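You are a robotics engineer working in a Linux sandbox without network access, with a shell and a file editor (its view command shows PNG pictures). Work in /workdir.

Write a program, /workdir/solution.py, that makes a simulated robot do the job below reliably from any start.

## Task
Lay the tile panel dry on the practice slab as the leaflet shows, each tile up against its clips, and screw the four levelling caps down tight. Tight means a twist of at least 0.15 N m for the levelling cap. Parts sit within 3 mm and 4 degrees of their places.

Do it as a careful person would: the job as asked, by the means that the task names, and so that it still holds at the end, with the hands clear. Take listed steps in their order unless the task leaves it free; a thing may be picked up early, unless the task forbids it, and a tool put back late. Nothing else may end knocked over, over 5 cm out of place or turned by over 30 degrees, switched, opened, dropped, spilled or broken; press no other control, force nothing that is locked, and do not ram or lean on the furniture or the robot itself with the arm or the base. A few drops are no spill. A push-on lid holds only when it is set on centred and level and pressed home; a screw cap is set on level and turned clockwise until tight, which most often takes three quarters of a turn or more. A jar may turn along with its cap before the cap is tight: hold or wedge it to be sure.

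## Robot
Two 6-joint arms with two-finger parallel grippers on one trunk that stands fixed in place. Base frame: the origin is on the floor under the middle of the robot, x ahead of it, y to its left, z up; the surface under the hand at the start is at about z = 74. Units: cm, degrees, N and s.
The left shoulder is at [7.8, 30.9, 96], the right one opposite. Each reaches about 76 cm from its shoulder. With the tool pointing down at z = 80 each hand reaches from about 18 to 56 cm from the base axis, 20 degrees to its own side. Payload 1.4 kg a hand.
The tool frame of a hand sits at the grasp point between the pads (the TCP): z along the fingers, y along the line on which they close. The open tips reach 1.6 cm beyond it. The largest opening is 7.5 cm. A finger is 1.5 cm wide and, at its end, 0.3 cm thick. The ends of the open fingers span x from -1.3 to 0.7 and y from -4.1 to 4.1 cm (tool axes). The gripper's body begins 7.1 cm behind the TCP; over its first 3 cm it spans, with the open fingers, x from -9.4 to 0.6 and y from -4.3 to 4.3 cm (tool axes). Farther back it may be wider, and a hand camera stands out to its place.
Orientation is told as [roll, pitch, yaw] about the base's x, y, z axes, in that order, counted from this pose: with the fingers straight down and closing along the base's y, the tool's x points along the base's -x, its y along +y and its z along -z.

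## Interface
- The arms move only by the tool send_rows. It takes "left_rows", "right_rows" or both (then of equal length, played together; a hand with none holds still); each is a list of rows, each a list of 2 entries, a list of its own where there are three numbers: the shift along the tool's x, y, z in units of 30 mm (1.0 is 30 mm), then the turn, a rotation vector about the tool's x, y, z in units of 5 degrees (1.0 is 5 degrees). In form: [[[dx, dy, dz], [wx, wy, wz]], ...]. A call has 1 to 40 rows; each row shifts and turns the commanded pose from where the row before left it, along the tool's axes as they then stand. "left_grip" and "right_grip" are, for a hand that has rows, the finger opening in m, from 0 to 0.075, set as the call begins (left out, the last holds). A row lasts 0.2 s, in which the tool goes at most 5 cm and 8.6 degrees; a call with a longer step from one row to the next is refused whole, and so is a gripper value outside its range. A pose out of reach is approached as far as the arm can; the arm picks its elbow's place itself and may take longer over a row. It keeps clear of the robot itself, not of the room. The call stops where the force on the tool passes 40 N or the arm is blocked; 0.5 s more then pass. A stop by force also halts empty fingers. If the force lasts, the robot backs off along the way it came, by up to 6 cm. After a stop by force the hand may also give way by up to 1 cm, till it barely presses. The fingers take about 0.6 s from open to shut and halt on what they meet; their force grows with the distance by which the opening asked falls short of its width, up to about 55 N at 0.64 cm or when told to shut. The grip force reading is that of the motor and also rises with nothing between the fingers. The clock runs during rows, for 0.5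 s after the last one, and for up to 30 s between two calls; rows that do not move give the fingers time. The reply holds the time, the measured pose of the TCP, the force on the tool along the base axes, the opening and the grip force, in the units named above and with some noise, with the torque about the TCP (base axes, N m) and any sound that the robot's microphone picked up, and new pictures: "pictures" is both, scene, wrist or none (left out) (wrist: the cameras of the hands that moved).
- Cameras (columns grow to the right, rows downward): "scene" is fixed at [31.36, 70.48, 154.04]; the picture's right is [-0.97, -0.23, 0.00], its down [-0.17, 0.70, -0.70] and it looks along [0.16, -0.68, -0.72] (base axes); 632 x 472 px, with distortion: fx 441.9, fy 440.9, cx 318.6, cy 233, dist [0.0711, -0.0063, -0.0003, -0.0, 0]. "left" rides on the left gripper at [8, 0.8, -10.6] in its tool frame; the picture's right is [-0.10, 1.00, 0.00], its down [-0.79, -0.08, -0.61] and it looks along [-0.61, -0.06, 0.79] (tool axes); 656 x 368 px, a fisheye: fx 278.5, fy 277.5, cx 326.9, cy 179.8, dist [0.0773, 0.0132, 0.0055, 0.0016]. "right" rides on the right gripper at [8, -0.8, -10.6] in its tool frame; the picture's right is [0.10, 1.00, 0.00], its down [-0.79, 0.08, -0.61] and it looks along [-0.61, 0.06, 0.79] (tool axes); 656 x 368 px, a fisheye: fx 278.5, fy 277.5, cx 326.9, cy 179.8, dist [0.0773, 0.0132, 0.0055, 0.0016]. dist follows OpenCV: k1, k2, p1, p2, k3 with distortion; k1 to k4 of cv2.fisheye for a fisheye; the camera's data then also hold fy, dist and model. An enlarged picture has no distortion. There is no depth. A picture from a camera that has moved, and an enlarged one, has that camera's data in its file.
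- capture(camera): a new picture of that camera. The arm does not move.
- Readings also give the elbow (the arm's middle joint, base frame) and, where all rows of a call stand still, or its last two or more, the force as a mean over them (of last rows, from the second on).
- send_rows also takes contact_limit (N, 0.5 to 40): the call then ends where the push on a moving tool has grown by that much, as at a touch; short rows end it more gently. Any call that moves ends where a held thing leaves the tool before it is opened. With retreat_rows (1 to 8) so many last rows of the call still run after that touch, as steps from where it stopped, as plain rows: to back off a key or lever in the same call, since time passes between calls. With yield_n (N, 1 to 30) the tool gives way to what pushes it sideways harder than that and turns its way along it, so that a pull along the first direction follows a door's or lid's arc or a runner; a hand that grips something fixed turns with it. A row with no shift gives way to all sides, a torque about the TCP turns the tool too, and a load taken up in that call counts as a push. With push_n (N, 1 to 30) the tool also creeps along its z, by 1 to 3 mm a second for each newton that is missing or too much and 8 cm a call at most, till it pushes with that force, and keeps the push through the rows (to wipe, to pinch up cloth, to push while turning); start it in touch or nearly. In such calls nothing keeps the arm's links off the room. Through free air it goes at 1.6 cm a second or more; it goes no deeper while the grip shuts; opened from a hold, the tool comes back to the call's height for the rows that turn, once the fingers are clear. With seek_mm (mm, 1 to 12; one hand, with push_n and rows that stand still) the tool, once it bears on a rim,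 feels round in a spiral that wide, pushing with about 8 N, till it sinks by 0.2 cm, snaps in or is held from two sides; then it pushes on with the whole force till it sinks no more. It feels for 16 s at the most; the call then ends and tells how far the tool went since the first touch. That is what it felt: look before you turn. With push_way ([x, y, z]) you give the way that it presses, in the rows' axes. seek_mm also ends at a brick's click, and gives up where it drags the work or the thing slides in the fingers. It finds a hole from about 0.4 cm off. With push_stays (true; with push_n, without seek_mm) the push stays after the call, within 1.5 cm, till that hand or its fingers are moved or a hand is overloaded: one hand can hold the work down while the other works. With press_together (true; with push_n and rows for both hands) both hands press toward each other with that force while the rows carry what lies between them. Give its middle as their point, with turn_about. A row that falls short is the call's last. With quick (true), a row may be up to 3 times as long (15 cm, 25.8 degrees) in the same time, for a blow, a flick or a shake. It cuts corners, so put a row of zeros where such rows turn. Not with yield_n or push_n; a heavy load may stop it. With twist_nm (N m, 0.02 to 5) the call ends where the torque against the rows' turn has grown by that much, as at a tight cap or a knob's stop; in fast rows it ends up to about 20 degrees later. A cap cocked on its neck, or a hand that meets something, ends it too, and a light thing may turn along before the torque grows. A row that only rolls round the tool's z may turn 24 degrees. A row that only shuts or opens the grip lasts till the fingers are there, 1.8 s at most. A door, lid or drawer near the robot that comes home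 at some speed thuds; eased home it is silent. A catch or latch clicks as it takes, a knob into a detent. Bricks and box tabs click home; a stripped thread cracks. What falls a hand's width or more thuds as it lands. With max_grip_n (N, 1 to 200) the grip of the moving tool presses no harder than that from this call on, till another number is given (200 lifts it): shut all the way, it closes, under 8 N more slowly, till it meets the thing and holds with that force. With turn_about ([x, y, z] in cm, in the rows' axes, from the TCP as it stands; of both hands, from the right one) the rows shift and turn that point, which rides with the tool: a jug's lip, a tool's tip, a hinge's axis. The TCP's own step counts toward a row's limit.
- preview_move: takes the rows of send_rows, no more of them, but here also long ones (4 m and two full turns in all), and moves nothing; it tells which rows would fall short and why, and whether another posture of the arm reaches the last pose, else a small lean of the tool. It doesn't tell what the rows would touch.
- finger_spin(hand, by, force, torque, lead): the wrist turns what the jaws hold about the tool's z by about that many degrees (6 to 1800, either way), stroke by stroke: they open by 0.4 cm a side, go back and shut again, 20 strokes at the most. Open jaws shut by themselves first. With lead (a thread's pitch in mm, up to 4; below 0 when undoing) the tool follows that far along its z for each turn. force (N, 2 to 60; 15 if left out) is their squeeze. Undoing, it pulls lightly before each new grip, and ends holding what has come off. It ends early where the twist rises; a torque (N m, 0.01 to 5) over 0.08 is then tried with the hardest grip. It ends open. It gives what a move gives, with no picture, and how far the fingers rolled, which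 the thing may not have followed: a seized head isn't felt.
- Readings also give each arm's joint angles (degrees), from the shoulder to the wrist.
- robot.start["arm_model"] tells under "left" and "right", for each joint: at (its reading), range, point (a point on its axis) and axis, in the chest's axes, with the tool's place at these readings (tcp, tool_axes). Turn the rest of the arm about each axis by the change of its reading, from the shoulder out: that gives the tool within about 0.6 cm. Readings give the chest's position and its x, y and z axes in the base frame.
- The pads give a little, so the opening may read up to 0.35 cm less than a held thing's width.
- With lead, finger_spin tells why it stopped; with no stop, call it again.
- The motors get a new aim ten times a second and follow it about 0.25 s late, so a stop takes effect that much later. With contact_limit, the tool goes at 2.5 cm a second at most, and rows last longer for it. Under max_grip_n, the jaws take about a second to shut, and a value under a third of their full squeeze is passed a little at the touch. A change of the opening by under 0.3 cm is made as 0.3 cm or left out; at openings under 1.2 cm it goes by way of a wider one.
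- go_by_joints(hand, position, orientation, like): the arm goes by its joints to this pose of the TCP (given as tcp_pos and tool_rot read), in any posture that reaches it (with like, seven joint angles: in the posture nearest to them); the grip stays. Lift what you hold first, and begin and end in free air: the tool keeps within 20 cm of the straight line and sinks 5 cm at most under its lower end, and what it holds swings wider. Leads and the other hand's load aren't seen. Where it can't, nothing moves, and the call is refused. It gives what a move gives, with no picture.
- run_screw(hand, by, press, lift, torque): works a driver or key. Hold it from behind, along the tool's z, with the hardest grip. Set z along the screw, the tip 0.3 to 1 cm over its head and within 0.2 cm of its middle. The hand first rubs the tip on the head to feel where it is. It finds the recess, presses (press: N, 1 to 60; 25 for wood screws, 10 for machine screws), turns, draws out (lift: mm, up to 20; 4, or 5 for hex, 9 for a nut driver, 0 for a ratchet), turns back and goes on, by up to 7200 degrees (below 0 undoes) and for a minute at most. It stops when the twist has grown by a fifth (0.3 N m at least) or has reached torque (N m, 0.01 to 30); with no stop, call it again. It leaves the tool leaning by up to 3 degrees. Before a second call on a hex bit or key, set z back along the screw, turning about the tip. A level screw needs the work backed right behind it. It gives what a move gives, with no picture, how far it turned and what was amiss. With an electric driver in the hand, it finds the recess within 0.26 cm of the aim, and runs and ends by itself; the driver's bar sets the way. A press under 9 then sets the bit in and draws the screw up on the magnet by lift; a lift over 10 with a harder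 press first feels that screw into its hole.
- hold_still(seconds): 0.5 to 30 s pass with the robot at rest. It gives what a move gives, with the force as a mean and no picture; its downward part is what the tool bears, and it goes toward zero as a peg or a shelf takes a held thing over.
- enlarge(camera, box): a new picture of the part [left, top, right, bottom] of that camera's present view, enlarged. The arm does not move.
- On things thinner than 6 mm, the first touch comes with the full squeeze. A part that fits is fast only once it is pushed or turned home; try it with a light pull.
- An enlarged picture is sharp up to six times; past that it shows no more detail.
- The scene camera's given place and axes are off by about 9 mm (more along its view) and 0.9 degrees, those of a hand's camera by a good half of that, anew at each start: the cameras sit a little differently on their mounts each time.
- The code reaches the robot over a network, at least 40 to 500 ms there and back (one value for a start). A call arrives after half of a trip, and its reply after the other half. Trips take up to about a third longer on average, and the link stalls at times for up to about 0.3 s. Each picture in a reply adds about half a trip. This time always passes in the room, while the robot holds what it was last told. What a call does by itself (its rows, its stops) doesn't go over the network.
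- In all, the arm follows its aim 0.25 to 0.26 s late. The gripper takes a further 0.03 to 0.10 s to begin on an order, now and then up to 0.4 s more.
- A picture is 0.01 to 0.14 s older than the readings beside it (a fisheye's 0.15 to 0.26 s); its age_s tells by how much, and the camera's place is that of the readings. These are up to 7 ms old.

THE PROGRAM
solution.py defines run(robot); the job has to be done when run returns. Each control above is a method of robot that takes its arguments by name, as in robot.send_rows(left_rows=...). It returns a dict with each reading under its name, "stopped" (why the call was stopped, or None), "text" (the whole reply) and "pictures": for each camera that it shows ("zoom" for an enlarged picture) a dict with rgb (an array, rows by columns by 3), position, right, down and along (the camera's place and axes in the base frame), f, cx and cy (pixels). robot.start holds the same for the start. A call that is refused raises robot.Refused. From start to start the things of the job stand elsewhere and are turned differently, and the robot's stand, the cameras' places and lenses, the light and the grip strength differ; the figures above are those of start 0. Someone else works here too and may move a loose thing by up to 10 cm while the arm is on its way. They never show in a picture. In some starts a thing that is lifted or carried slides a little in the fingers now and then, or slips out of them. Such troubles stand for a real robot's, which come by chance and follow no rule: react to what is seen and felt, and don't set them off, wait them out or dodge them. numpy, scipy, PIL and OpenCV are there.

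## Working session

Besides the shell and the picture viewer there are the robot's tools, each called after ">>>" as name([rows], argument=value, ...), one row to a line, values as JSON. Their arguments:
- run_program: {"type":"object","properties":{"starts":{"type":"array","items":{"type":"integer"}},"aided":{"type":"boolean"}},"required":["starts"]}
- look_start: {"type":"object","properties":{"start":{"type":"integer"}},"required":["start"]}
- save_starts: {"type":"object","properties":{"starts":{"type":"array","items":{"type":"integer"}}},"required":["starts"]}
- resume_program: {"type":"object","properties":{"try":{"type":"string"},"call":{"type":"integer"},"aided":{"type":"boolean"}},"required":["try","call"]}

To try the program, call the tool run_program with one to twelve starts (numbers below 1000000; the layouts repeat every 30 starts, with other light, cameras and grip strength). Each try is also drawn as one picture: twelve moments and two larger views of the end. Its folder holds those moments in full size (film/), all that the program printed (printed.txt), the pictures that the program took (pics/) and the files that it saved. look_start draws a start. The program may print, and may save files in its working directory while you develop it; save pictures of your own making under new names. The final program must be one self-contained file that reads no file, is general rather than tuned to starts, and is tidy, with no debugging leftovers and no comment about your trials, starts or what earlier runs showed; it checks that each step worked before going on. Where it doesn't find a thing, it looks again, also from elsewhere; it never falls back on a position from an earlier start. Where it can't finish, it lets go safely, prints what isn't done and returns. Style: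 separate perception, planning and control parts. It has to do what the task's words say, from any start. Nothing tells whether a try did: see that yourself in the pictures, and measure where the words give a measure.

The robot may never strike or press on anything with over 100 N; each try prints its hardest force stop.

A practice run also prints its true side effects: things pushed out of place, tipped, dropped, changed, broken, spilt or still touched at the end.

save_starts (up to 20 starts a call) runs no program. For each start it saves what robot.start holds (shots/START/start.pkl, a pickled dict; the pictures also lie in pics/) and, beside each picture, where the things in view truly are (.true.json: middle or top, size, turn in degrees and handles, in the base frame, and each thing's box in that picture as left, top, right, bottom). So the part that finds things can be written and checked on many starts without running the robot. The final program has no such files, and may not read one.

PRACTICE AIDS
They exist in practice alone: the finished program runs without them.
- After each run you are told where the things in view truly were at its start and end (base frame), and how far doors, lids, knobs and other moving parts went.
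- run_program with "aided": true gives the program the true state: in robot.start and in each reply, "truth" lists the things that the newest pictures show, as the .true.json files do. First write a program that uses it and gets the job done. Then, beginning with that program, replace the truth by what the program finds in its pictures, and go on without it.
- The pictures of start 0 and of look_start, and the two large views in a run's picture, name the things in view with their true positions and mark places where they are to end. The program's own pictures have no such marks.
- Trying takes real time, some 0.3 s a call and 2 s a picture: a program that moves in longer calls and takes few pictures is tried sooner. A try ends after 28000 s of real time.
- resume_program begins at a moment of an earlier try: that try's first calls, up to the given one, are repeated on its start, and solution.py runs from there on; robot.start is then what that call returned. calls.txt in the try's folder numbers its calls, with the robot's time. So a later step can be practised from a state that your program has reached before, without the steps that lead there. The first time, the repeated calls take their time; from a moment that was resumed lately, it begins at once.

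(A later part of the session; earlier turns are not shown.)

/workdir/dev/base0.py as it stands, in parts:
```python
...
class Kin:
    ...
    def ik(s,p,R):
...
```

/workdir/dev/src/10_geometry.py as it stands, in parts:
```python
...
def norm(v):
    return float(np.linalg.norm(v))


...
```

```bash
cd /workdir; cat dev/src/00_head.py dev/src/10_geometry.py; cat dev/eng0.py; cat dev/exp/e4.py
```

```text
"""Lays a dry tile panel on the practice slab and screws its levelling caps tight."""

import itertools

import cv2
import numpy as np
from scipy import ndimage
from scipy.spatial import ConvexHull
from scipy.spatial.transform import Rotation
# =============================================================================
# Geometry: poses are 4 x 4 matrices, lengths are in cm, angles in degrees
# =============================================================================

X_AXIS, Y_AXIS, UP = np.eye(3)
FINGERS_DOWN = np.diag([-1.0, 1.0, -1.0])


def unit(v):
    v = np.asarray(v, float)
    return v / np.maximum(np.linalg.norm(v, axis=-1, keepdims=True), 1e-12)


def norm(v):
    return float(np.linalg.norm(v))


def turn(vector):
    """Rotation matrix of a rotation vector."""
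    return cv2.Rodrigues(np.radians(np.asarray(vector, float)))[0]


def turn_vector(rotation):
    return np.degrees(Rotation.from_matrix(rotation).as_rotvec())


def pose(position=(0, 0, 0), rotation=None):
    result = np.eye(4)
    result[:3, 3] = position
    if rotation is not None:
        result[:3, :3] = rotation
    return result


def flat_pose(position, yaw=0.0):
    return pose(position, turn(UP * yaw))


def inverse(p):
    return pose(-p[:3, :3].T @ p[:3, 3], p[:3, :3].T)


def apply(p, points):
    return np.asarray(points, float) @ p[:3, :3].T + p[:3, 3]


def shifted(p, shift):
    return pose(p[:3, 3] + shift, p[:3, :3])


def turned_about(p, vector, centre):
    rotation = turn(vector)
    return pose(centre + rotation @ (p[:3, 3] - centre), rotation @ p[:3, :3])


def moved(p, twist):
    """The pose shifted by twist[:3] and turned about its origin by twist[3:], in outer axes."""
    return pose(p[:3, 3] + twist[:3], turn(twist[3:]) @ p[:3, :3])


def twist_between(a, b):
    """The twist that moves pose a to pose b."""
    return np.r_[b[:3, 3] - a[:3, 3], turn_vector(b[:3, :3] @ a[:3, :3].T)]


def yaw_of(p):
    return float(np.degrees(np.arctan2(p[1, 0], p[0, 0])))


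def lean_of(p):
    return float(np.degrees(np.arccos(np.clip(p[2, 2], -1, 1))))


def wrap(angle, period=360.0):
    return (angle + period / 2) % period - period / 2


def tool_rotation(yaw, tilt=0.0, roll=0.0):
    """Fingers down, tilted forward about their closing line, rolled sideways, then yawed."""
    return turn(UP * yaw) @ turn(X_AXIS * roll) @ turn(Y_AXIS * -tilt) @ FINGERS_DOWN


class Solid:
    """A convex solid: its corners, its face planes and the edges between its faces."""

    def __init__(self, corners):
        self.corners = np.asarray(corners, float)
        hull = ConvexHull(self.corners)
        self.planes = np.unique(hull.equations.round(6), axis=0)
        self.edges = []
        for i, neighbours in enumerate(hull.neighbors):
            for k, j in enumerate(neighbours):
                one, other = hull.equations[i, :3], hull.equations[j, :3]
                if i < j and one @ other < 0.9995:
                    a, b = self.corners[np.delete(hull.simplices[i], k)]
                    self.edges.append((a, b, one, other))

    def crossed(self, starts, ends, margin=0.0):
        """Which of the straight stretches pass through the solid, grown by the margin."""
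        at_start = starts @ self.planes[:, :3].T + self.planes[:, 3] - margin
        at_end = ends @ self.planes[:, :3].T + self.planes[:, 3] - margin
        change = at_end - at_start
        change = np.where(np.abs(change) < 1e-9, 1e-9, change)
        share = -at_start / change
        enter = np.where(change < 0, share, 0.0).max(axis=-1).clip(0, None)
        leave = np.where(change > 0, share, 1.0).min(axis=-1).clip(None, 1)
        return enter < leave

    def distance(self, points):
        """How far points lie outside the solid, along its face normals."""
        return (points @ self.planes[:, :3].T + self.planes[:, 3]).max(axis=-1)


def box_corners(half_x, half_y, low, high, centre=(0.0, 0.0)):
    return [(centre[0] + i * half_x, centre[1] + j * half_y, z)
            for i in (-1, 1) for j in (-1, 1) for z in (low, high)]


def ring(radius, z, count=24):
    angles = np.arange(count) * 2 * np.pi / count
    return [(radius * np.cos(a), radius * np.sin(a), z) for a in angles]
import pickle,sys,time,json,glob
exec(open('/workdir/dev/src/00_head.py').read());exec(open('/workdir/dev/src/10_geometry.py').read())
np.set_printoptions(precision=3,suppress=True,linewidth=170)
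class View:
    def __init__(s,p):
        s.rgb=p['rgb'];s.f=np.array([p['f'],p.get('fy',p['f'])]);s.c=np.array([p['cx'],p['cy']]);s.model=p.get('model');s.dist=p.get('dist')
        R=np.c_[p['right'],p['down'],p['along']];u,_,v=np.linalg.svd(R);s.read=pose(p['position'],u@v)
        s.img=cv2.GaussianBlur(s.rgb.astype(np.float32),(0,0),0.6);s.h,s.w=s.rgb.shape[:2]
    def project(s,P):
        if s.model=='fisheye':
            r=np.hypot(P[...,0],P[...,1]);t=np.arctan2(r,P[...,2]);t2=t*t;k=s.dist
            xy=P[...,:2]*(t*(1+t2*(k[0]+t2*(k[1]+t2*(k[2]+t2*k[3]))))/np.maximum(r,1e-9))[...,None]
        else:
            xy=P[...,:2]/np.maximum(P[...,2:],1e-3)
            if s.model:
                k=s.dist;x,y=xy[...,0],xy[...,1];r2=np.minimum(x*x+y*y,3);g=1+r2*(k[0]+r2*(k[1]+r2*k[4]))
                xy=np.stack([x*g+2*k[2]*x*y+k[3]*(r2+2*x*x),y*g+k[2]*(r2+2*y*y)+2*k[3]*x*y],-1)
        return xy*s.f+s.c
    def at(s,uv,img=None):
        img=s.img if img is None else img
        sh=uv.shape[:-1];m=uv.reshape(sh[0],-1,2).astype(np.float32)
        o=cv2.remap(img,m,None,cv2.INTER_LINEAR,borderMode=cv2.BORDER_REPLICATE)
        return o.reshape(sh+img.shape[2:])
def rect(cx,cy,hx,hy,sign,name):
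    # returns (a,b,bright normal,name)
    return [((cx+i*hx,cy-hy,0),(cx+i*hx,cy+hy,0),(i*sign,0,0),name+('xo' if i*cx>0 else 'xi' if cx else 'x')) for i in(-1,1)]+[((cx-hx,cy+j*hy,0),(cx+hx,cy+j*hy,0),(0,j*sign,0),name+('yo' if j*cy>0 else 'yi' if cy else 'y')) for j in(-1,1)]
def slab_edges(G):
    E=rect(0,0,G['sx'],G['sy'],-1,'s')
    for i in(-1,1):
        for j in(-1,1): E+=rect(i*(G['pxo']+G['pxi'])/2,j*(G['pyo']+G['pyi'])/2,(G['pxo']-G['pxi'])/2,(G['pyo']-G['pyi'])/2,1,'p')
        E+=rect(0,i*(G['gyo']+G['gyi'])/2,G['gx'],(G['gyo']-G['gyi'])/2,1,'g')
    return E
def samples(E,sp=0.3):
    P=[];T=[];B=[];N=[]
    for a,b,n,nm in E:
        a=np.array(a,float);b=np.array(b,float);L=norm(b-a);k=max(2,int((L-0.3)/sp))
        for t in np.linspace(0.2/L,1-0.2/L,k):P.append(a+t*(b-a));T.append((b-a)/L);B.append(n);N.append(nm)
    return np.array(P),np.array(T),np.array(B,float),np.array(N)
def geom(v,T,P,D,B,free):
    Pc=apply(T,P);uv=v.project(Pc);e=1e-3
    Jp=np.stack([(v.project(Pc+e*a)-uv)/e for a in np.eye(3)],-1)
    t=unit(np.einsum('nij,nj->ni',Jp,D@T[:3,:3].T));n=np.c_[-t[:,1],t[:,0]]
    g=np.einsum('ni,nij->nj',n,Jp);sb=np.einsum('ni,ni->n',g,B@T[:3,:3].T);n*=np.sign(sb)[:,None];g*=np.sign(sb)[:,None]
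    ok=(uv[:,0]>4)&(uv[:,0]<v.w-5)&(uv[:,1]>4)&(uv[:,1]<v.h-5)&(Pc[:,2]>0.35*np.linalg.norm(Pc,axis=1))
    if free is not None: ok&=v.at(uv[:,None],free)[:,0]>0.99
    return Pc,uv,t,n,g,np.abs(sb),ok,Jp
def fit_slab(v,T,S,free,coarse=True):
    P,D,B,N=S
    gray=v.img.mean(2)
    if coarse:
        rng=np.random.default_rng(0)
        sig=np.array([.6,.6,.6,3,3,3.])
        for bl,sc in ((5,1),(3.5,.5),(2,.25),(1.2,.1)):
            Pc,uv,t,n,g,sb,ok,Jp=geom(v,T,P[::3],D[::3],B[::3],free)
            gb=cv2.GaussianBlur(gray,(0,0),bl);G=np.dstack([cv2.Sobel(gb,cv2.CV_32F,1,0),cv2.Sobel(gb,cv2.CV_32F,0,1)])/8*bl
            if free is not None:G*=free[...,None]
            c=np.array([0,0,13.]);J=np.concatenate([Jp,np.cross((Pc-c)[:,None,:],Jp)*np.pi/180],-1)[ok]
            X=rng.normal(size=(3000,6))*sig*sc;X[0]=0
            U=uv[ok][:,None]+np.einsum('nij,kj->nki',J,X)
            sc_=np.tanh(np.einsum('nki,ni->nk',v.at(U,G),n[ok])/10).sum(0)
            x=X[np.argsort(-sc_)[:3]].mean(0);T=shifted(turned_about(T,x[3:],c),x[:3])
    for L in (6,4,3,2,2):
        Pc,uv,t,n,g,sb,ok,Jp=geom(v,T,P,D,B,free)
        d=np.arange(-L-1,L+1.01,.5)
        pr=sum(v.at(uv[:,None]+n[:,None]*d[None,:,None]+t[:,None]*k,gray) for k in(-1,0,1))/3
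        gr=pr[:,2:]-pr[:,:-2];dd=d[1:-1]
        i=np.argmax(gr[:,1:-1],1)+1;r=np.arange(len(i));a,b,c_=gr[r,i-1],gr[r,i],gr[r,i+1]
        off=dd[i]+0.5*np.clip(0.5*(a-c_)/np.minimum(a-2*b+c_,-1e-6),-.5,.5);ok&=(b>5)&(b>=a)&(b>=c_)
        c=np.array([0,0,13.]);J=np.c_[g,np.cross(Pc-c,g)*np.pi/180];x=np.zeros(6)
        for it in range(5):
            res=off-J@x;w=ok/(1+(res/(L/6))**2)**1
            H=J.T@(J*w[:,None])+np.eye(6)*1e-2;x=np.linalg.solve(H,J.T@(w*off))
        T=shifted(turned_about(T,x[3:],c),x[:3])
    res=off-J@x
    return T,dict(res=res,ok=ok&(np.abs(res)<1),sb=sb,uv=uv,J=J,H=H,vis=geom(v,T,P,D,B,free)[6])
def look_pose(a,tgt,yaw,tilt,roll,dist):
    R=toolR(yaw,tilt,roll);look=R@np.array([-0.37,0,0.93]);tgt=np.array(tgt,float)
    for i in range(60):
        p=tgt-look*dist-R@np.array([8,0,-10.6]);q,d=a.k.ik(p,R)
        if d<50.2 and q[3]<85: break
        tgt[:2]+=0.5*(a.k.base[:2]-tgt[:2])/np.linalg.norm(a.k.base[:2]-tgt[:2])
    return p,R
def run(robot):
    A={h:Arm(robot,h) for h in ('left','right')}
    tr=[t for t in robot.start['truth'] if 'cap' in t['name']][0]['centre']
    S=np.array([tr[0]-12,tr[1]-41,76.2])
    LOG.append(dict(tag='S',S=S,start={k:v for k,v in robot.start.items()}))
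    for h,a in A.items():
        if abs(a.p[1])<35: a.go((28,42*a.k.sg,96),toolR(0,0),step=4.5,still=0)
    for h,a in A.items():
        g=a.k.sg
        a.go((36,12*g,97),toolR(-20*g,10),step=4.5,still=2);a.pic('first')
        for i,(yaw,tilt,roll,dist) in enumerate([(-30,10,0,24),(-85,0,12,20),(45,15,-10,22),(0,28,0,19)]):
            a.go(*look_pose(a,S+[0,3*g,0],yaw*g,tilt,roll*g,dist),step=4,turn=8,still=2,grip=3 if i==2 else 7.5);a.pic('cal')
            if i in(0,2):a.pic('tips',[225,60,430,265])
        for dx,dy,tilt in ((3,26,10),(3,38,10),(-13,38,0),(-13,26,0)):
            a.go(*look_pose(a,S+[dx+3*(tilt>0),dy*g,-1],0,tilt,0,30),step=4,turn=8,still=2);a.pic('board')
        if h=='left':
            a.go(*look_pose(a,S+[14,21,-1],-10,25,0,19),step=4,turn=8,still=2);a.pic('near');a.pic('nearz',[215,0,440,225])
        else:
            a.go(*look_pose(a,S+[-1,-40,-1],-40,10,0,19),step=4,turn=8,still=2);a.pic('near');a.pic('nearz',[215,0,440,225])
        a.go((28,42*g,96),toolR(0,0),step=4.5,turn=8,still=0)
    r=robot.capture(camera='scene');LOG.append(dict(tag='scene',pic=r['pictures']['scene']))
    save()
```

View /workdir/start0/pics/000_scene.png

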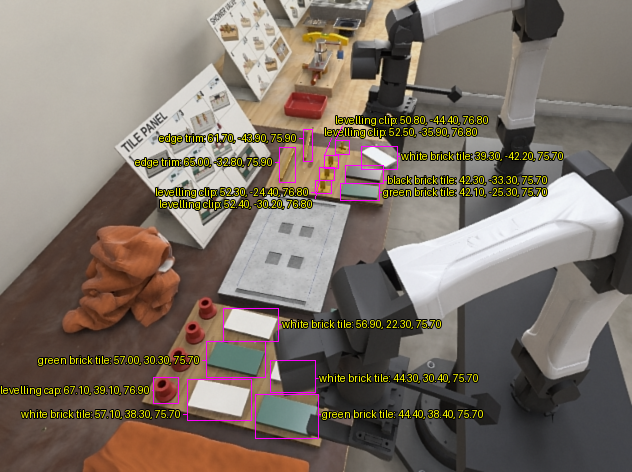

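```bash
cd /workdir; cat > dev/dump.py <<'E'
import pickle,sys,cv2,numpy as np
def pics(run,tags=None,h=None):
    L=pickle.load(open(f'/workdir/runs/{run}/log.pkl','rb'))
    return [e for e in L if 'pic' in e and (tags is None or e['tag'] in tags) and (h is None or e.get('h')==h)]
def mont(ims,cols,out,sc=1.0):
    H=max(i.shape[0] for i in ims);W=max(i.shape[1] for i in ims)
    rows=(len(ims)+cols-1)//cols
    M=np.zeros((rows*H,cols*W,3),np.uint8)
    for k,i in enumerate(ims): M[k//cols*H:k//cols*H+i.shape[0],k%cols*W:k%cols*W+i.shape[1]]=i
    if sc!=1:M=cv2.resize(M,None,fx=sc,fy=sc,interpolation=cv2.INTER_AREA if sc<1 else cv2.INTER_CUBIC)
    cv2.imwrite('/workdir/dev/view/'+out,M[...,::-1])
E
cd dev; python3 -c "
from dump import *
P=pics('007_start6',['first','board','near'])
mont([e['pic']['rgb'] for e in P],3,'a.png',0.95)
ims=[]
for s in range(12):
    ims+=[e['pic']['rgb'] for e in pics(f'007_start{s}',['nearz'],'left')]
mont(ims,4,'b.png',0.6)
"
```

```text
(no output)
```

View /workdir/dev/view/a.png

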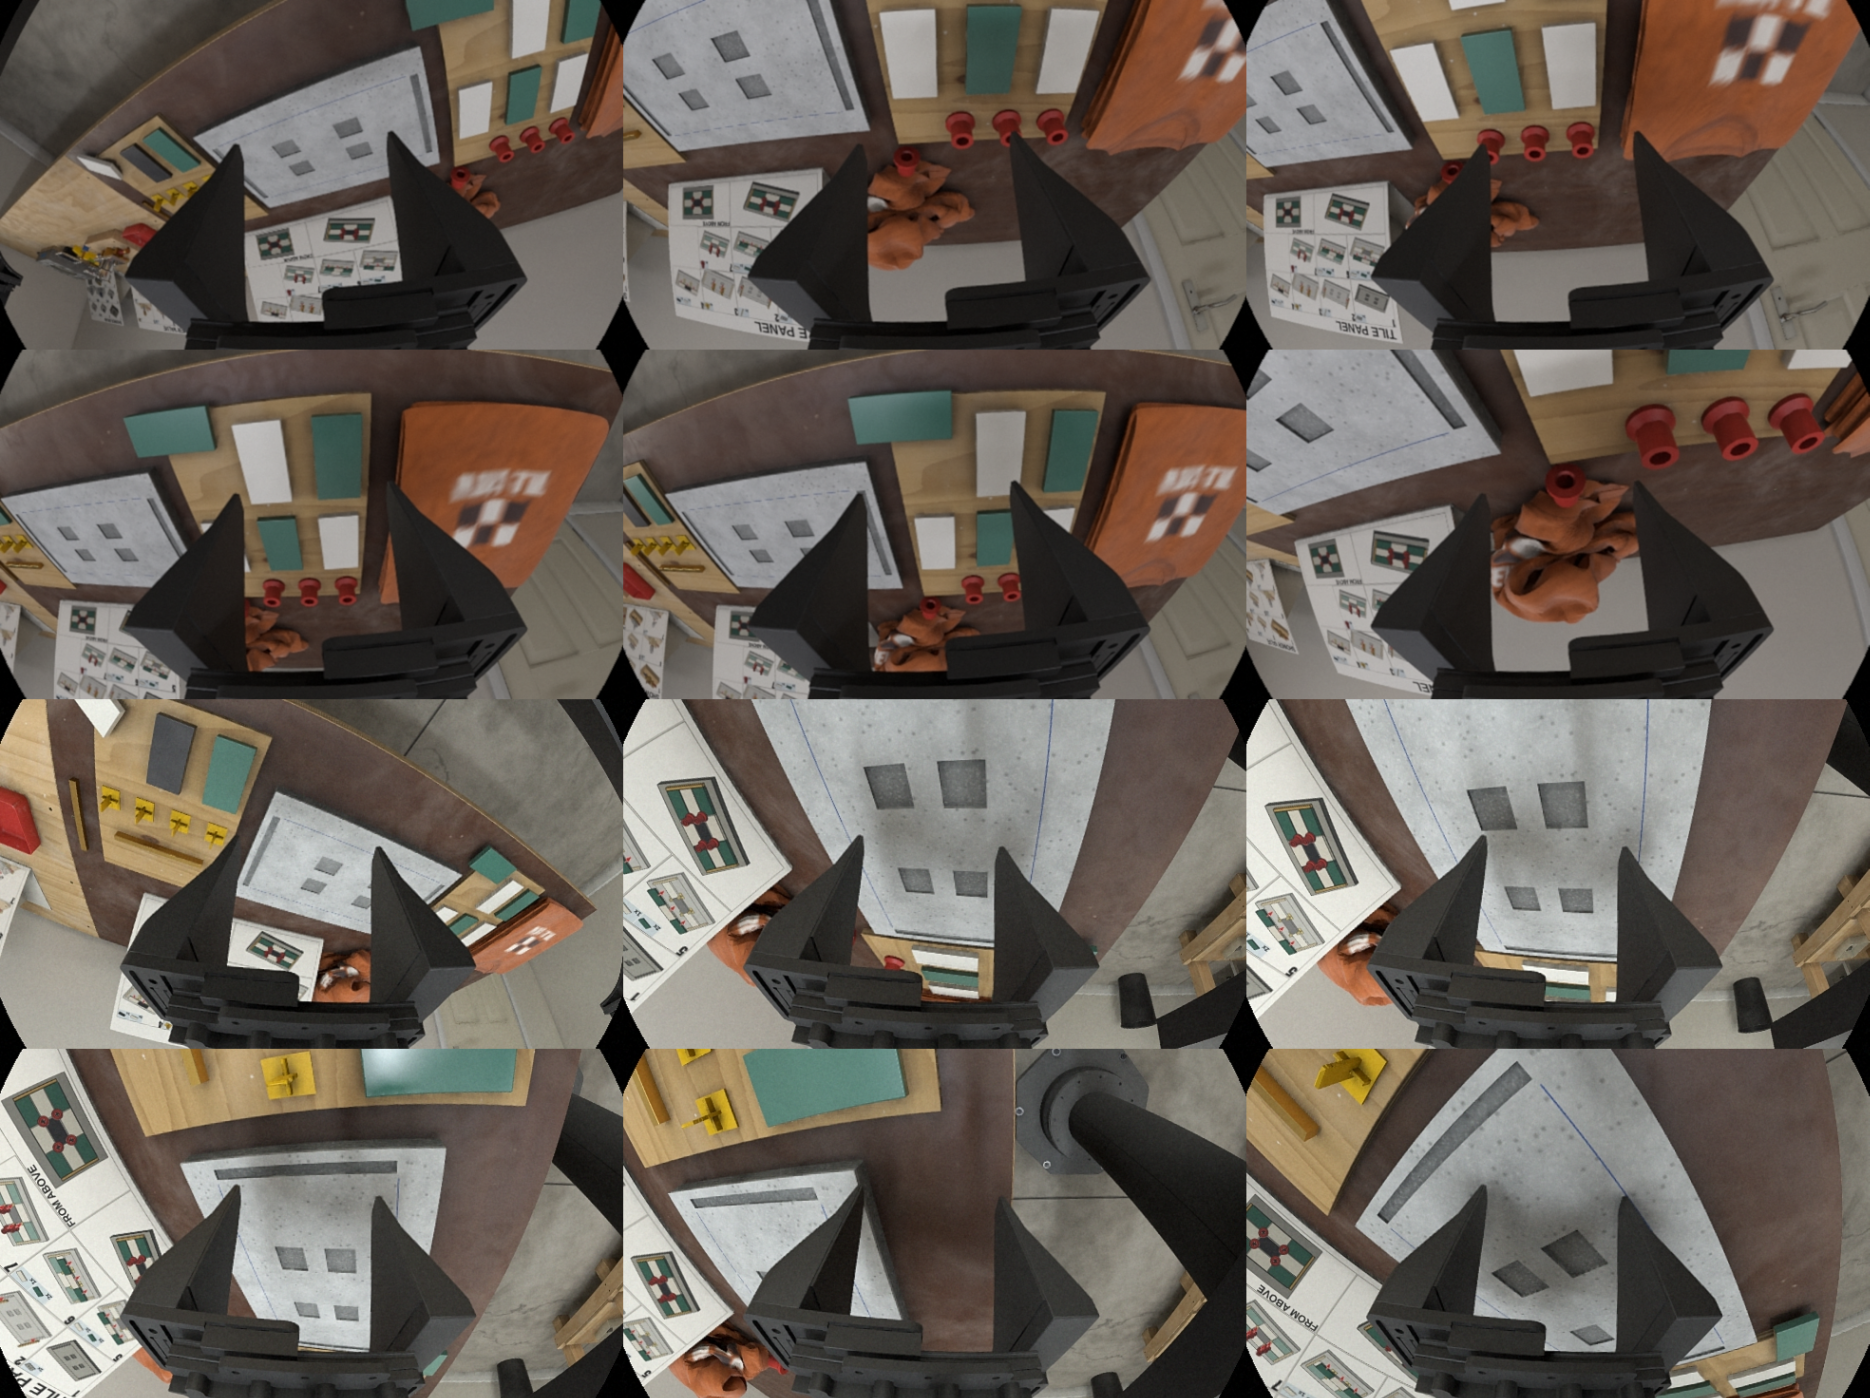

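View /workdir/dev/view/b.png

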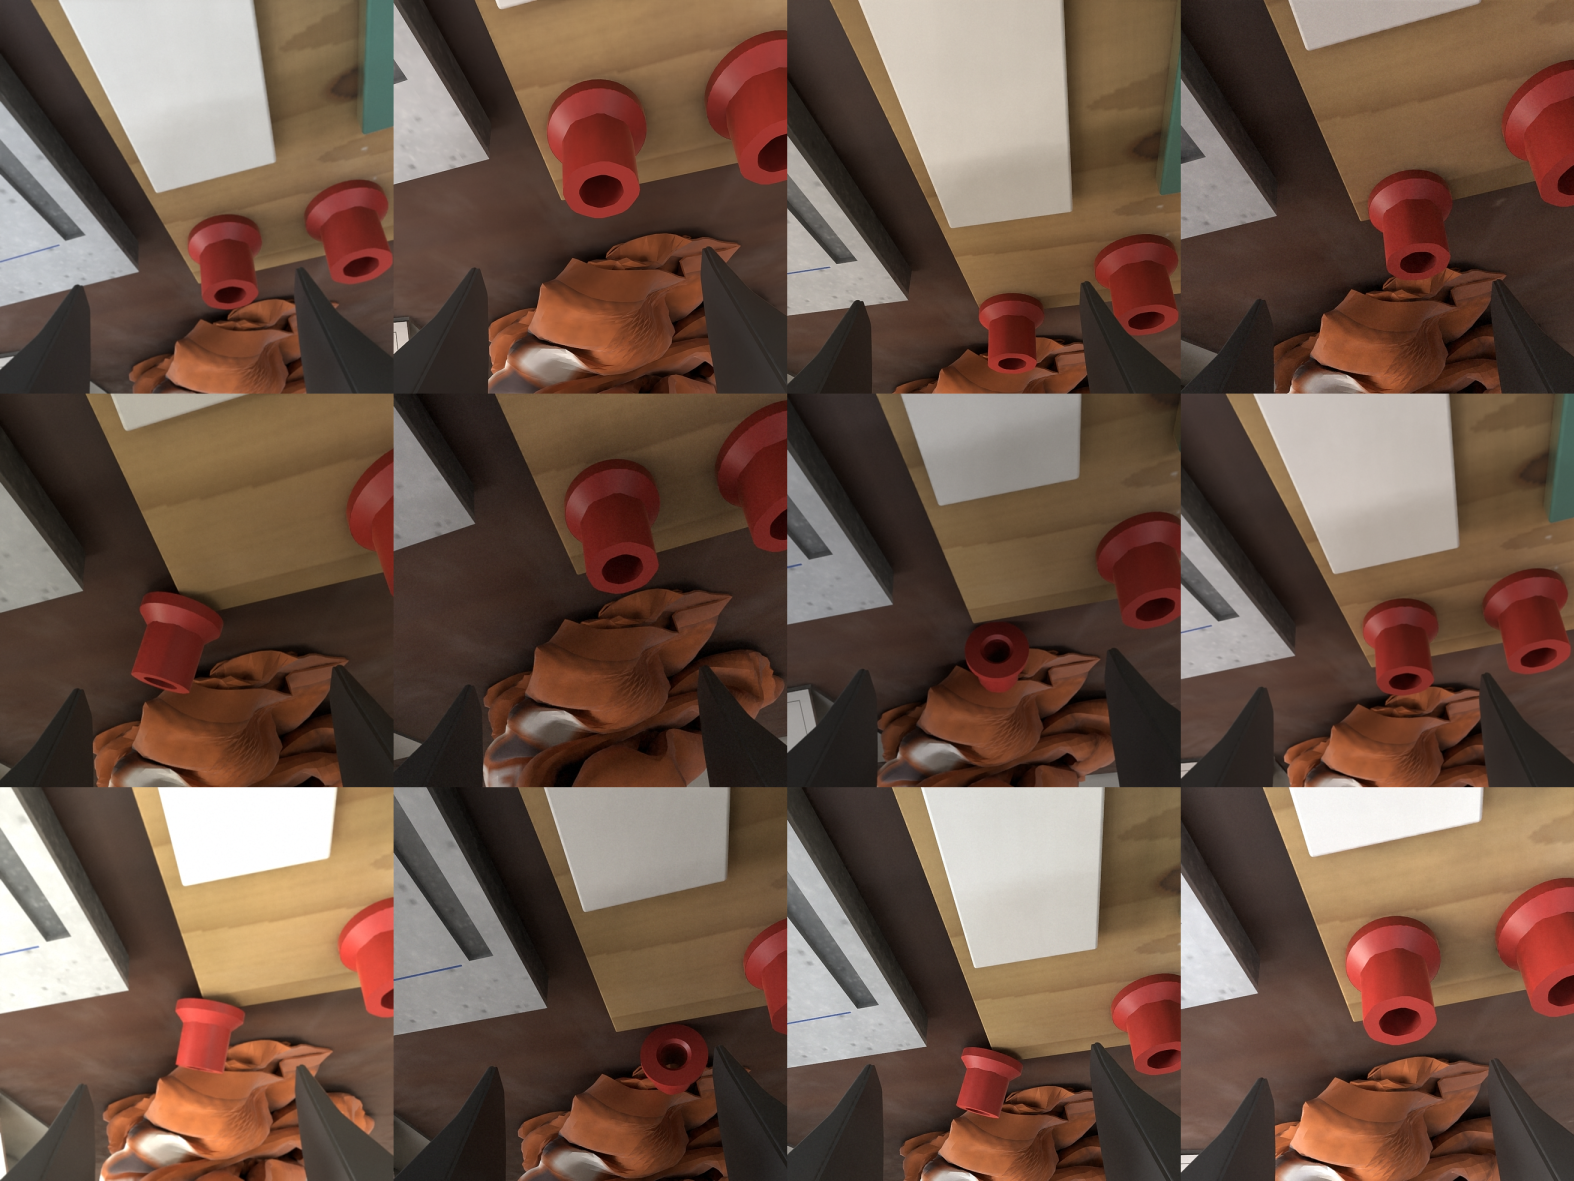

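```bash
cd /workdir/dev; python3 -c "
import pickle,numpy as np
np.set_printoptions(precision=1,suppress=True,linewidth=170)
for s in range(12):
  L=pickle.load(open(f'../runs/007_start{s}/log.pkl','rb'))
  out=[]
  for i,e in enumerate(L):
    if 'r' in e:
        r=e['r'];h=e['h'];err=np.array(r[h+'_tcp_pos'])-e['cp']
        if r['stopped'] or np.linalg.norm(err)>3: out.append((i,h,e['cp'],err,r['stopped'],r['text'][:200] if not out else ''))
  print(s,len(out),out[:1])
"
```

```text
0 0 []
1 0 []
2 0 []
3 0 []
4 0 []
5 0 []
6 7 [(35, 'right', array([52.5,  1. , 82.9]), array([-2.4, -1.2, -2.8]), None, 'time: 42.7\nleft_tcp_pos: [28.41, 42.16, 96.05]\nleft_tool_rot: [-0.3, -1.0, 0.3]\nleft_contact_force: [3.4, 0.8, 0.8]\nleft_mean force: [2.93, 0.74, 0.98]\nleft_moment: [0.0, -0.08, 0.09]\nleft_grip_width:')]
7 0 []
8 0 []
9 0 []
10 0 []
11 0 []
```

```bash
cd /workdir/dev; python3 -c "
import pickle,numpy as np
exec(open('base0.py').read())
np.set_printoptions(precision=1,suppress=True,linewidth=170)
L=pickle.load(open(f'../runs/007_start6/log.pkl','rb'))
k=Kin('right')
for i,e in enumerate(L):
    if 'r' in e and e['h']=='right':
        r=e['r'];h=e['h'];err=np.array(r[h+'_tcp_pos'])-e['cp']
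        print(i,e['cp'],err,r['right_joint angles'],k.ik(e['cp'],e['cR']),r['stopped'],r['time'])
print(L[35]['r']['text'])
print(L[37]['r']['text'][-600:])
"; grep -n "" ../runs/007_start6/calls.txt | sed -n 30,45p | cut -c1-260
```

```text
25 [ 36. -12.  97.] [-0.5  0.1  0. ] [30.8, 16.5, 0.0, 87.0, 66.5, 91.1, 10.0] (array([30.5, 17.5, 85.8, 66.9, 91.8, 10.3]), np.float64(41.768114516371455)) None 32.2
27 [47.4 -3.7 87.6] [ 0.2 -0.4  0.2] [32.0, 55.8, 0.0, 44.8, 69.0, 90.8, 3.1] (array([32.4, 56.7, 43.6, 69.7, 90.4,  2.3]), np.float64(49.87999845872349)) None 34.5
30 [48.7 -1.2 84. ] [-0.2  0.   0.2] [40.0, 63.3, 0.0, 40.4, 68.0, 97.7, -44.5] (array([ 40.1,  63.4,  40.9,  67.2,  98.5, -45.5]), np.float64(50.18345535428783)) None 37.6
32 [51.1  1.2 85.5] [-1.9 -1.2 -0.9] [37.2, 74.0, 0.0, 16.8, 77.4, 98.3, 3.5] (array([ 34.1,  60.8,  41.1,  65.5, 102.9,  79. ]), np.float64(50.16742732592727)) None 40.0
35 [52.5  1.  82.9] [-2.4 -1.2 -2.8] [37.3, 61.4, 0.0, 52.6, 50.6, 90.4, -40.1] (array([ 36. ,  59.4,  51.2,  46.1, 106. ,  32.7]), np.float64(48.89647109971411)) None 42.7
37 [ 53.  -22.3  91.7] [ 0.8 22.9 -7.3] [35.8, 71.8, 0.0, 22.9, 66.5, 90.5, -41.8] (array([ 9. , 52.1, 42.7, 75.3, 91.6,  8.9]), np.float64(49.98525999188448)) None 44.0
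39 [ 53.4 -33.9  91.7] [-0.2 34.1 -7.4] [35.7, 73.5, 0.0, 19.5, 69.8, 90.5, -42.0] (array([-4.6, 52.2, 42.6, 75.3, 89.2, -4.5]), np.float64(50.003302298897296)) None 45.1
41 [ 38.9 -34.   92.5] [ 10.8  19.8 -10. ] [25.8, 47.5, 0.0, 73.7, 50.5, 94.9, -51.0] (array([-6.1, 23.6, 88.5, 67.9, 90. , -6.1]), np.float64(41.02637106259647)) None 47.2
43 [ 38.9 -22.   92.5] [ -1.   10.5 -12.2] [37.6, 32.6, 0.0, 105.1, 35.6, 96.6, -40.8] (array([12.1, 25. , 86.5, 68.5, 90. , 12.1]), np.float64(41.57128200975098)) None 49.1
45 [ 53.8 -35.8  82.3] [-1.9 31.9 -2.3] [32.6, 77.6, 0.0, 20.4, 72.3, 96.3, -13.1] (array([-7.9, 54.4, 59.8, 57.3, 95.3, 31.7]), np.float64(47.521505808563624)) None 51.2
48 [ 28. -42.  96.] [27.2 14.9 -7.2] [9.1, 45.8, 0.0, 62.5, 60.7, 92.8, -68.7] (array([-24.5,   4.1, 104.9,  71. ,  90. , -24.5]), np.float64(36.15054807489519)) None 53.8
time: 42.7
left_tcp_pos: [28.41, 42.16, 96.05]
left_tool_rot: [-0.3, -1.0, 0.3]
left_contact_force: [3.4, 0.8, 0.8]
left_mean force: [2.93, 0.74, 0.98]
left_moment: [0.0, -0.08, 0.09]
left_grip_width: 7.5
left_grasp_force: 0.0
left_joint angles: [-24.8, 4.3, 0.0, 104.4, 70.5, 89.3, -24.6]
left_elbow: [9.6, 31.7, 122.31]
right_tcp_pos: [50.1, -0.17, 80.12]
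right_tool_rot: [-10.4, -11.5, 78.3]
right_contact_force: [9.8, 8.2, -1.5]
right_mean force: [10.51, 8.0, -1.22]
right_moment: [-0.09, 0.02, -0.08]
right_grip_width: 7.5
right_grasp_force: 0.1
right_joint angles: [37.3, 61.4, 0.0, 52.6, 50.6, 90.4, -40.1]
right_elbow: [26.0, -14.69, 108.61]
right joints allow a turn about the tool's z of: [160.0, -70.0]
chest position: [0.01, 0.0, 96.01]
chest axes: [[1.0, 0.0, 0.0], [0.0, 1.0, 0.0], [0.0, 0.0, 1.0]]
tcp_pos: [53.75, 0.62, 84.43]
right_tool_rot: [-13.2, -13.6, 79.0]
right_contact_force: [-7.7, -6.2, -0.7]
right_moment: [0.06, -0.06, -0.01]
right_grip_width: 7.5
right_grasp_force: 0.1
right_joint angles: [35.8, 71.8, 0.0, 22.9, 66.5, 90.5, -41.8]
right_elbow: [28.01, -14.2, 104.19]
right hand out of reach, approached as far as the arm can: row 1 (row 1: the arm can't take that pose from this posture; short by 0.5 cm and 0.0 degrees)
right joints allow a turn about the tool's z of: [0.0, -70.0]
chest position: [0.01, 0.0, 96.01]
chest axes: [[1.0, 0.0, 0.0], [0.0, 1.0, 0.0], [0.0, 0.0, 1.0]]
30:30 37.6 s send_rows
31:31 37.7 s capture
32:32 40.0 s send_rows
33:33 40.2 s capture
34:34 40.4 s enlarge
35:35 42.7 s send_rows
36:36 42.9 s capture
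37:37 44.0 s send_rows
38:38 44.2 s capture
39:39 45.1 s send_rows
40:40 45.2 s capture
41:41 47.2 s send_rows
42:42 47.4 s capture
43:43 49.1 s send_rows
44:44 49.2 s capture
45:45 51.2 s send_rows
```

```bash
cd /workdir/dev; ls ../runs/007_start0/pics | head -8; cat ../runs/007_start0/pics/$(ls ../runs/007_start0/pics | grep zoom | grep json | head -1); python3 -c "
from dump import *
ims=[]
for s in (0,1,2,3,4,5):
    ims+=[e['pic']['rgb'] for e in pics(f'007_start{s}',['nearz'],'right')]
mont(ims,3,'a.png',0.9)
e=pics('007_start0',['nearz'],'right')[0];print({k:v for k,v in e['pic'].items() if k!='rgb'})
e=pics('007_start0',['near'],'right')[0];print({k:v for k,v in e['pic'].items() if k!='rgb'})
P=pics('004_start2');print([(e['tag'],e['pic']['rgb'].shape) for e in P])
"; df -h /workdir | tail -1
```

```text
000_left.json
000_left.png
000_right.json
000_right.png
000_scene.json
000_scene.png
003_left.json
003_left.png
{"position": [39.95, 10.4, 96.87], "right": [0.5737, 0.8187, 0.0247], "down": [0.5295, -0.3938, 0.7514], "along": [0.6249, -0.4179, -0.6594], "f": 818.4, "cx": 325.7, "cy": 386.9, "age_s": 0.173}{'position': array([ 45.55, -35.85,  91.85]), 'right': array([ 0.5523,  0.8336, -0.0056]), 'down': array([ 0.5646, -0.3692,  0.7382]), 'along': array([ 0.6133, -0.4108, -0.6746]), 'f': 692.9, 'cx': 325.9, 'cy': 531.9, 'age_s': 0.165}
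{'position': array([ 45.55, -35.86,  91.85]), 'right': array([ 0.552 ,  0.8338, -0.0056]), 'down': array([ 0.5648, -0.369 ,  0.7382]), 'along': array([ 0.6134, -0.4106, -0.6747]), 'f': 278.5, 'cx': 326.9, 'cy': 179.8, 'fy': 277.5, 'dist': array([0.0773, 0.0132, 0.0055, 0.0016]), 'model': 'fisheye', 'age_s': 0.185}
[('slab', (368, 656, 3)), ('slabz', (656, 656, 3)), ('clip', (368, 656, 3)), ('clipz', (656, 656, 3)), ('clip', (368, 656, 3)), ('clipz', (656, 656, 3)), ('clip', (368, 656, 3)), ('clipz', (656, 656, 3)), ('clip', (368, 656, 3)), ('clipz', (656, 656, 3)), ('cap', (368, 656, 3)), ('capz', (656, 656, 3))]
/dev/vda        252G  2.3G   79G   3% /
```

View /workdir/dev/view/a.png

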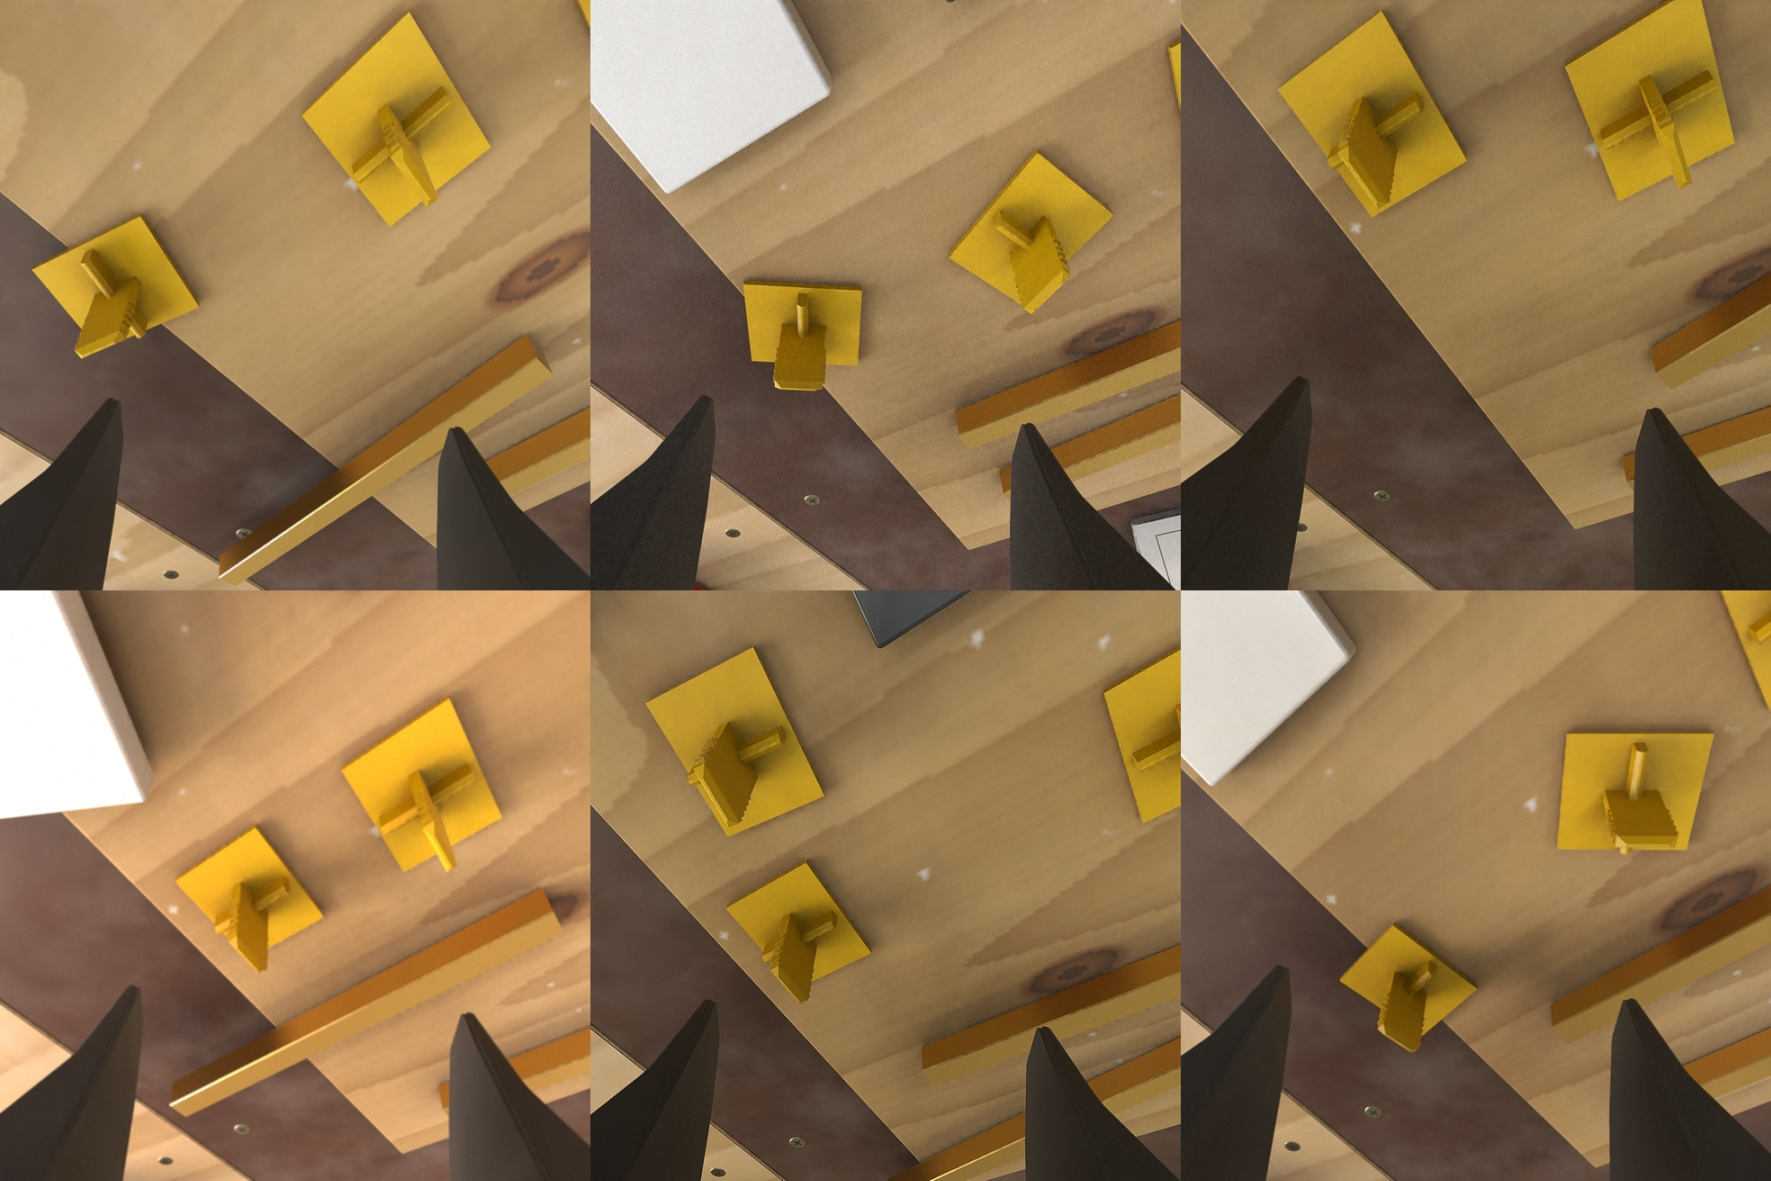

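```bash
cd /workdir/dev; python3 -c "
from dump import *
P=pics('004_start2');print([(e['tag'],e['w'],e['h']) for e in P])
P5=pics('005_start2');print([(e['tag'],e['w'],e['h'],e['pic']['rgb'].shape) for e in P5])
ims=[]
for e in pics('007_start3',['cal'],'right')[1:3]:
    im=e['pic']['rgb'];im=(255*(im/255.)**0.5).astype(np.uint8);im=cv2.resize(im[100:,80:580],None,fx=3,fy=3,interpolation=cv2.INTER_CUBIC)
    for x in range(100,580,50):cv2.line(im,((x-80)*3+1,0),((x-80)*3+1,12),(255,0,0));cv2.putText(im,str(x),((x-80)*3,28),0,.5,(255,0,0))
    for y in range(100,368,50):cv2.line(im,(0,(y-100)*3+1),(12,(y-100)*3+1),(255,0,0));cv2.putText(im,str(y),(14,(y-100)*3+8),0,.5,(255,0,0))
    ims.append(im);print(e['w'])
mont(ims,1,'a.png',1)
"
```

```text
[('slab', 7.49, 'right'), ('slabz', 7.49, 'right'), ('clip', 7.49, 'right'), ('clipz', 7.49, 'right'), ('clip', 2.98, 'right'), ('clipz', 2.98, 'right'), ('clip', 0.0, 'right'), ('clipz', 0.0, 'right'), ('clip', 7.46, 'right'), ('clipz', 7.46, 'right'), ('cap', 7.49, 'left'), ('capz', 7.49, 'left')]
[('cal', 7.49, 'left', (368, 656, 3)), ('cal', 7.49, 'left', (368, 656, 3)), ('cal', 7.49, 'left', (368, 656, 3)), ('cal', 7.49, 'left', (368, 656, 3)), ('back', 7.49, 'left', (368, 656, 3)), ('back', 7.49, 'left', (368, 656, 3)), ('cal', 7.49, 'left', (368, 656, 3)), ('cal', 7.49, 'left', (368, 656, 3)), ('cal', 7.49, 'left', (368, 656, 3)), ('cal', 7.49, 'left', (368, 656, 3)), ('back', 7.49, 'left', (368, 656, 3)), ('back', 7.49, 'left', (368, 656, 3)), ('cal', 7.49, 'left', (368, 656, 3)), ('cal', 7.49, 'left', (368, 656, 3)), ('cal', 7.49, 'left', (368, 656, 3)), ('cal', 7.49, 'left', (368, 656, 3)), ('back', 7.49, 'left', (368, 656, 3)), ('back', 7.49, 'left', (368, 656, 3)), ('cal', 7.49, 'left', (368, 656, 3)), ('cal', 7.49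, 'left', (368, 656, 3)), ('cal', 7.49, 'right', (368, 656, 3)), ('cal', 7.49, 'right', (368, 656, 3)), ('cal', 7.49, 'right', (368, 656, 3)), ('cal', 7.49, 'right', (368, 656, 3)), ('back', 7.49, 'right', (368, 656, 3)), ('back', 7.49, 'right', (368, 656, 3)), ('cal', 7.49, 'right', (368, 656, 3)), ('cal', 7.49, 'right', (368, 656, 3)), ('cal', 7.49, 'right', (368, 656, 3)), ('cal', 7.49, 'right', (368, 656, 3)), ('back', 7.49, 'right', (368, 656, 3)), ('back', 7.49, 'right', (368, 656, 3)), ('cal', 7.49, 'right', (368, 656, 3)), ('cal', 7.49, 'right', (368, 656, 3)), ('cal', 7.49, 'right', (368, 656, 3)), ('cal', 7.49, 'right', (368, 656, 3)), ('back', 7.49, 'right', (368, 656, 3)), ('back', 7.49, 'right', (368, 656, 3)), ('cal', 7.49, 'right', (368, 656, 3)), ('cal', 7.49, 'right', (368, 656, 3)), ('side', 7.49, 'left', (368, 656, 3)), ('sidez', 7.49, 'left', (656, 656, 3)), ('side', 7.49, 'left', (368, 656, 3)), ('sidez', 7.49, 'left', (656, 656, 3)), ('t', 2.98, 'right', (368, 656, 3)), ('t', 2.98, 'right', (368, 656, 3)), ('t', 2.98, 'right', (368, 656, 3)), ('t', 2.98, 'right', (656, 656, 3)), ('t', 2.98, 'right', (656, 656, 3)), ('t', 2.98, 'right', (656, 656, 3))]
7.5
3.01
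```

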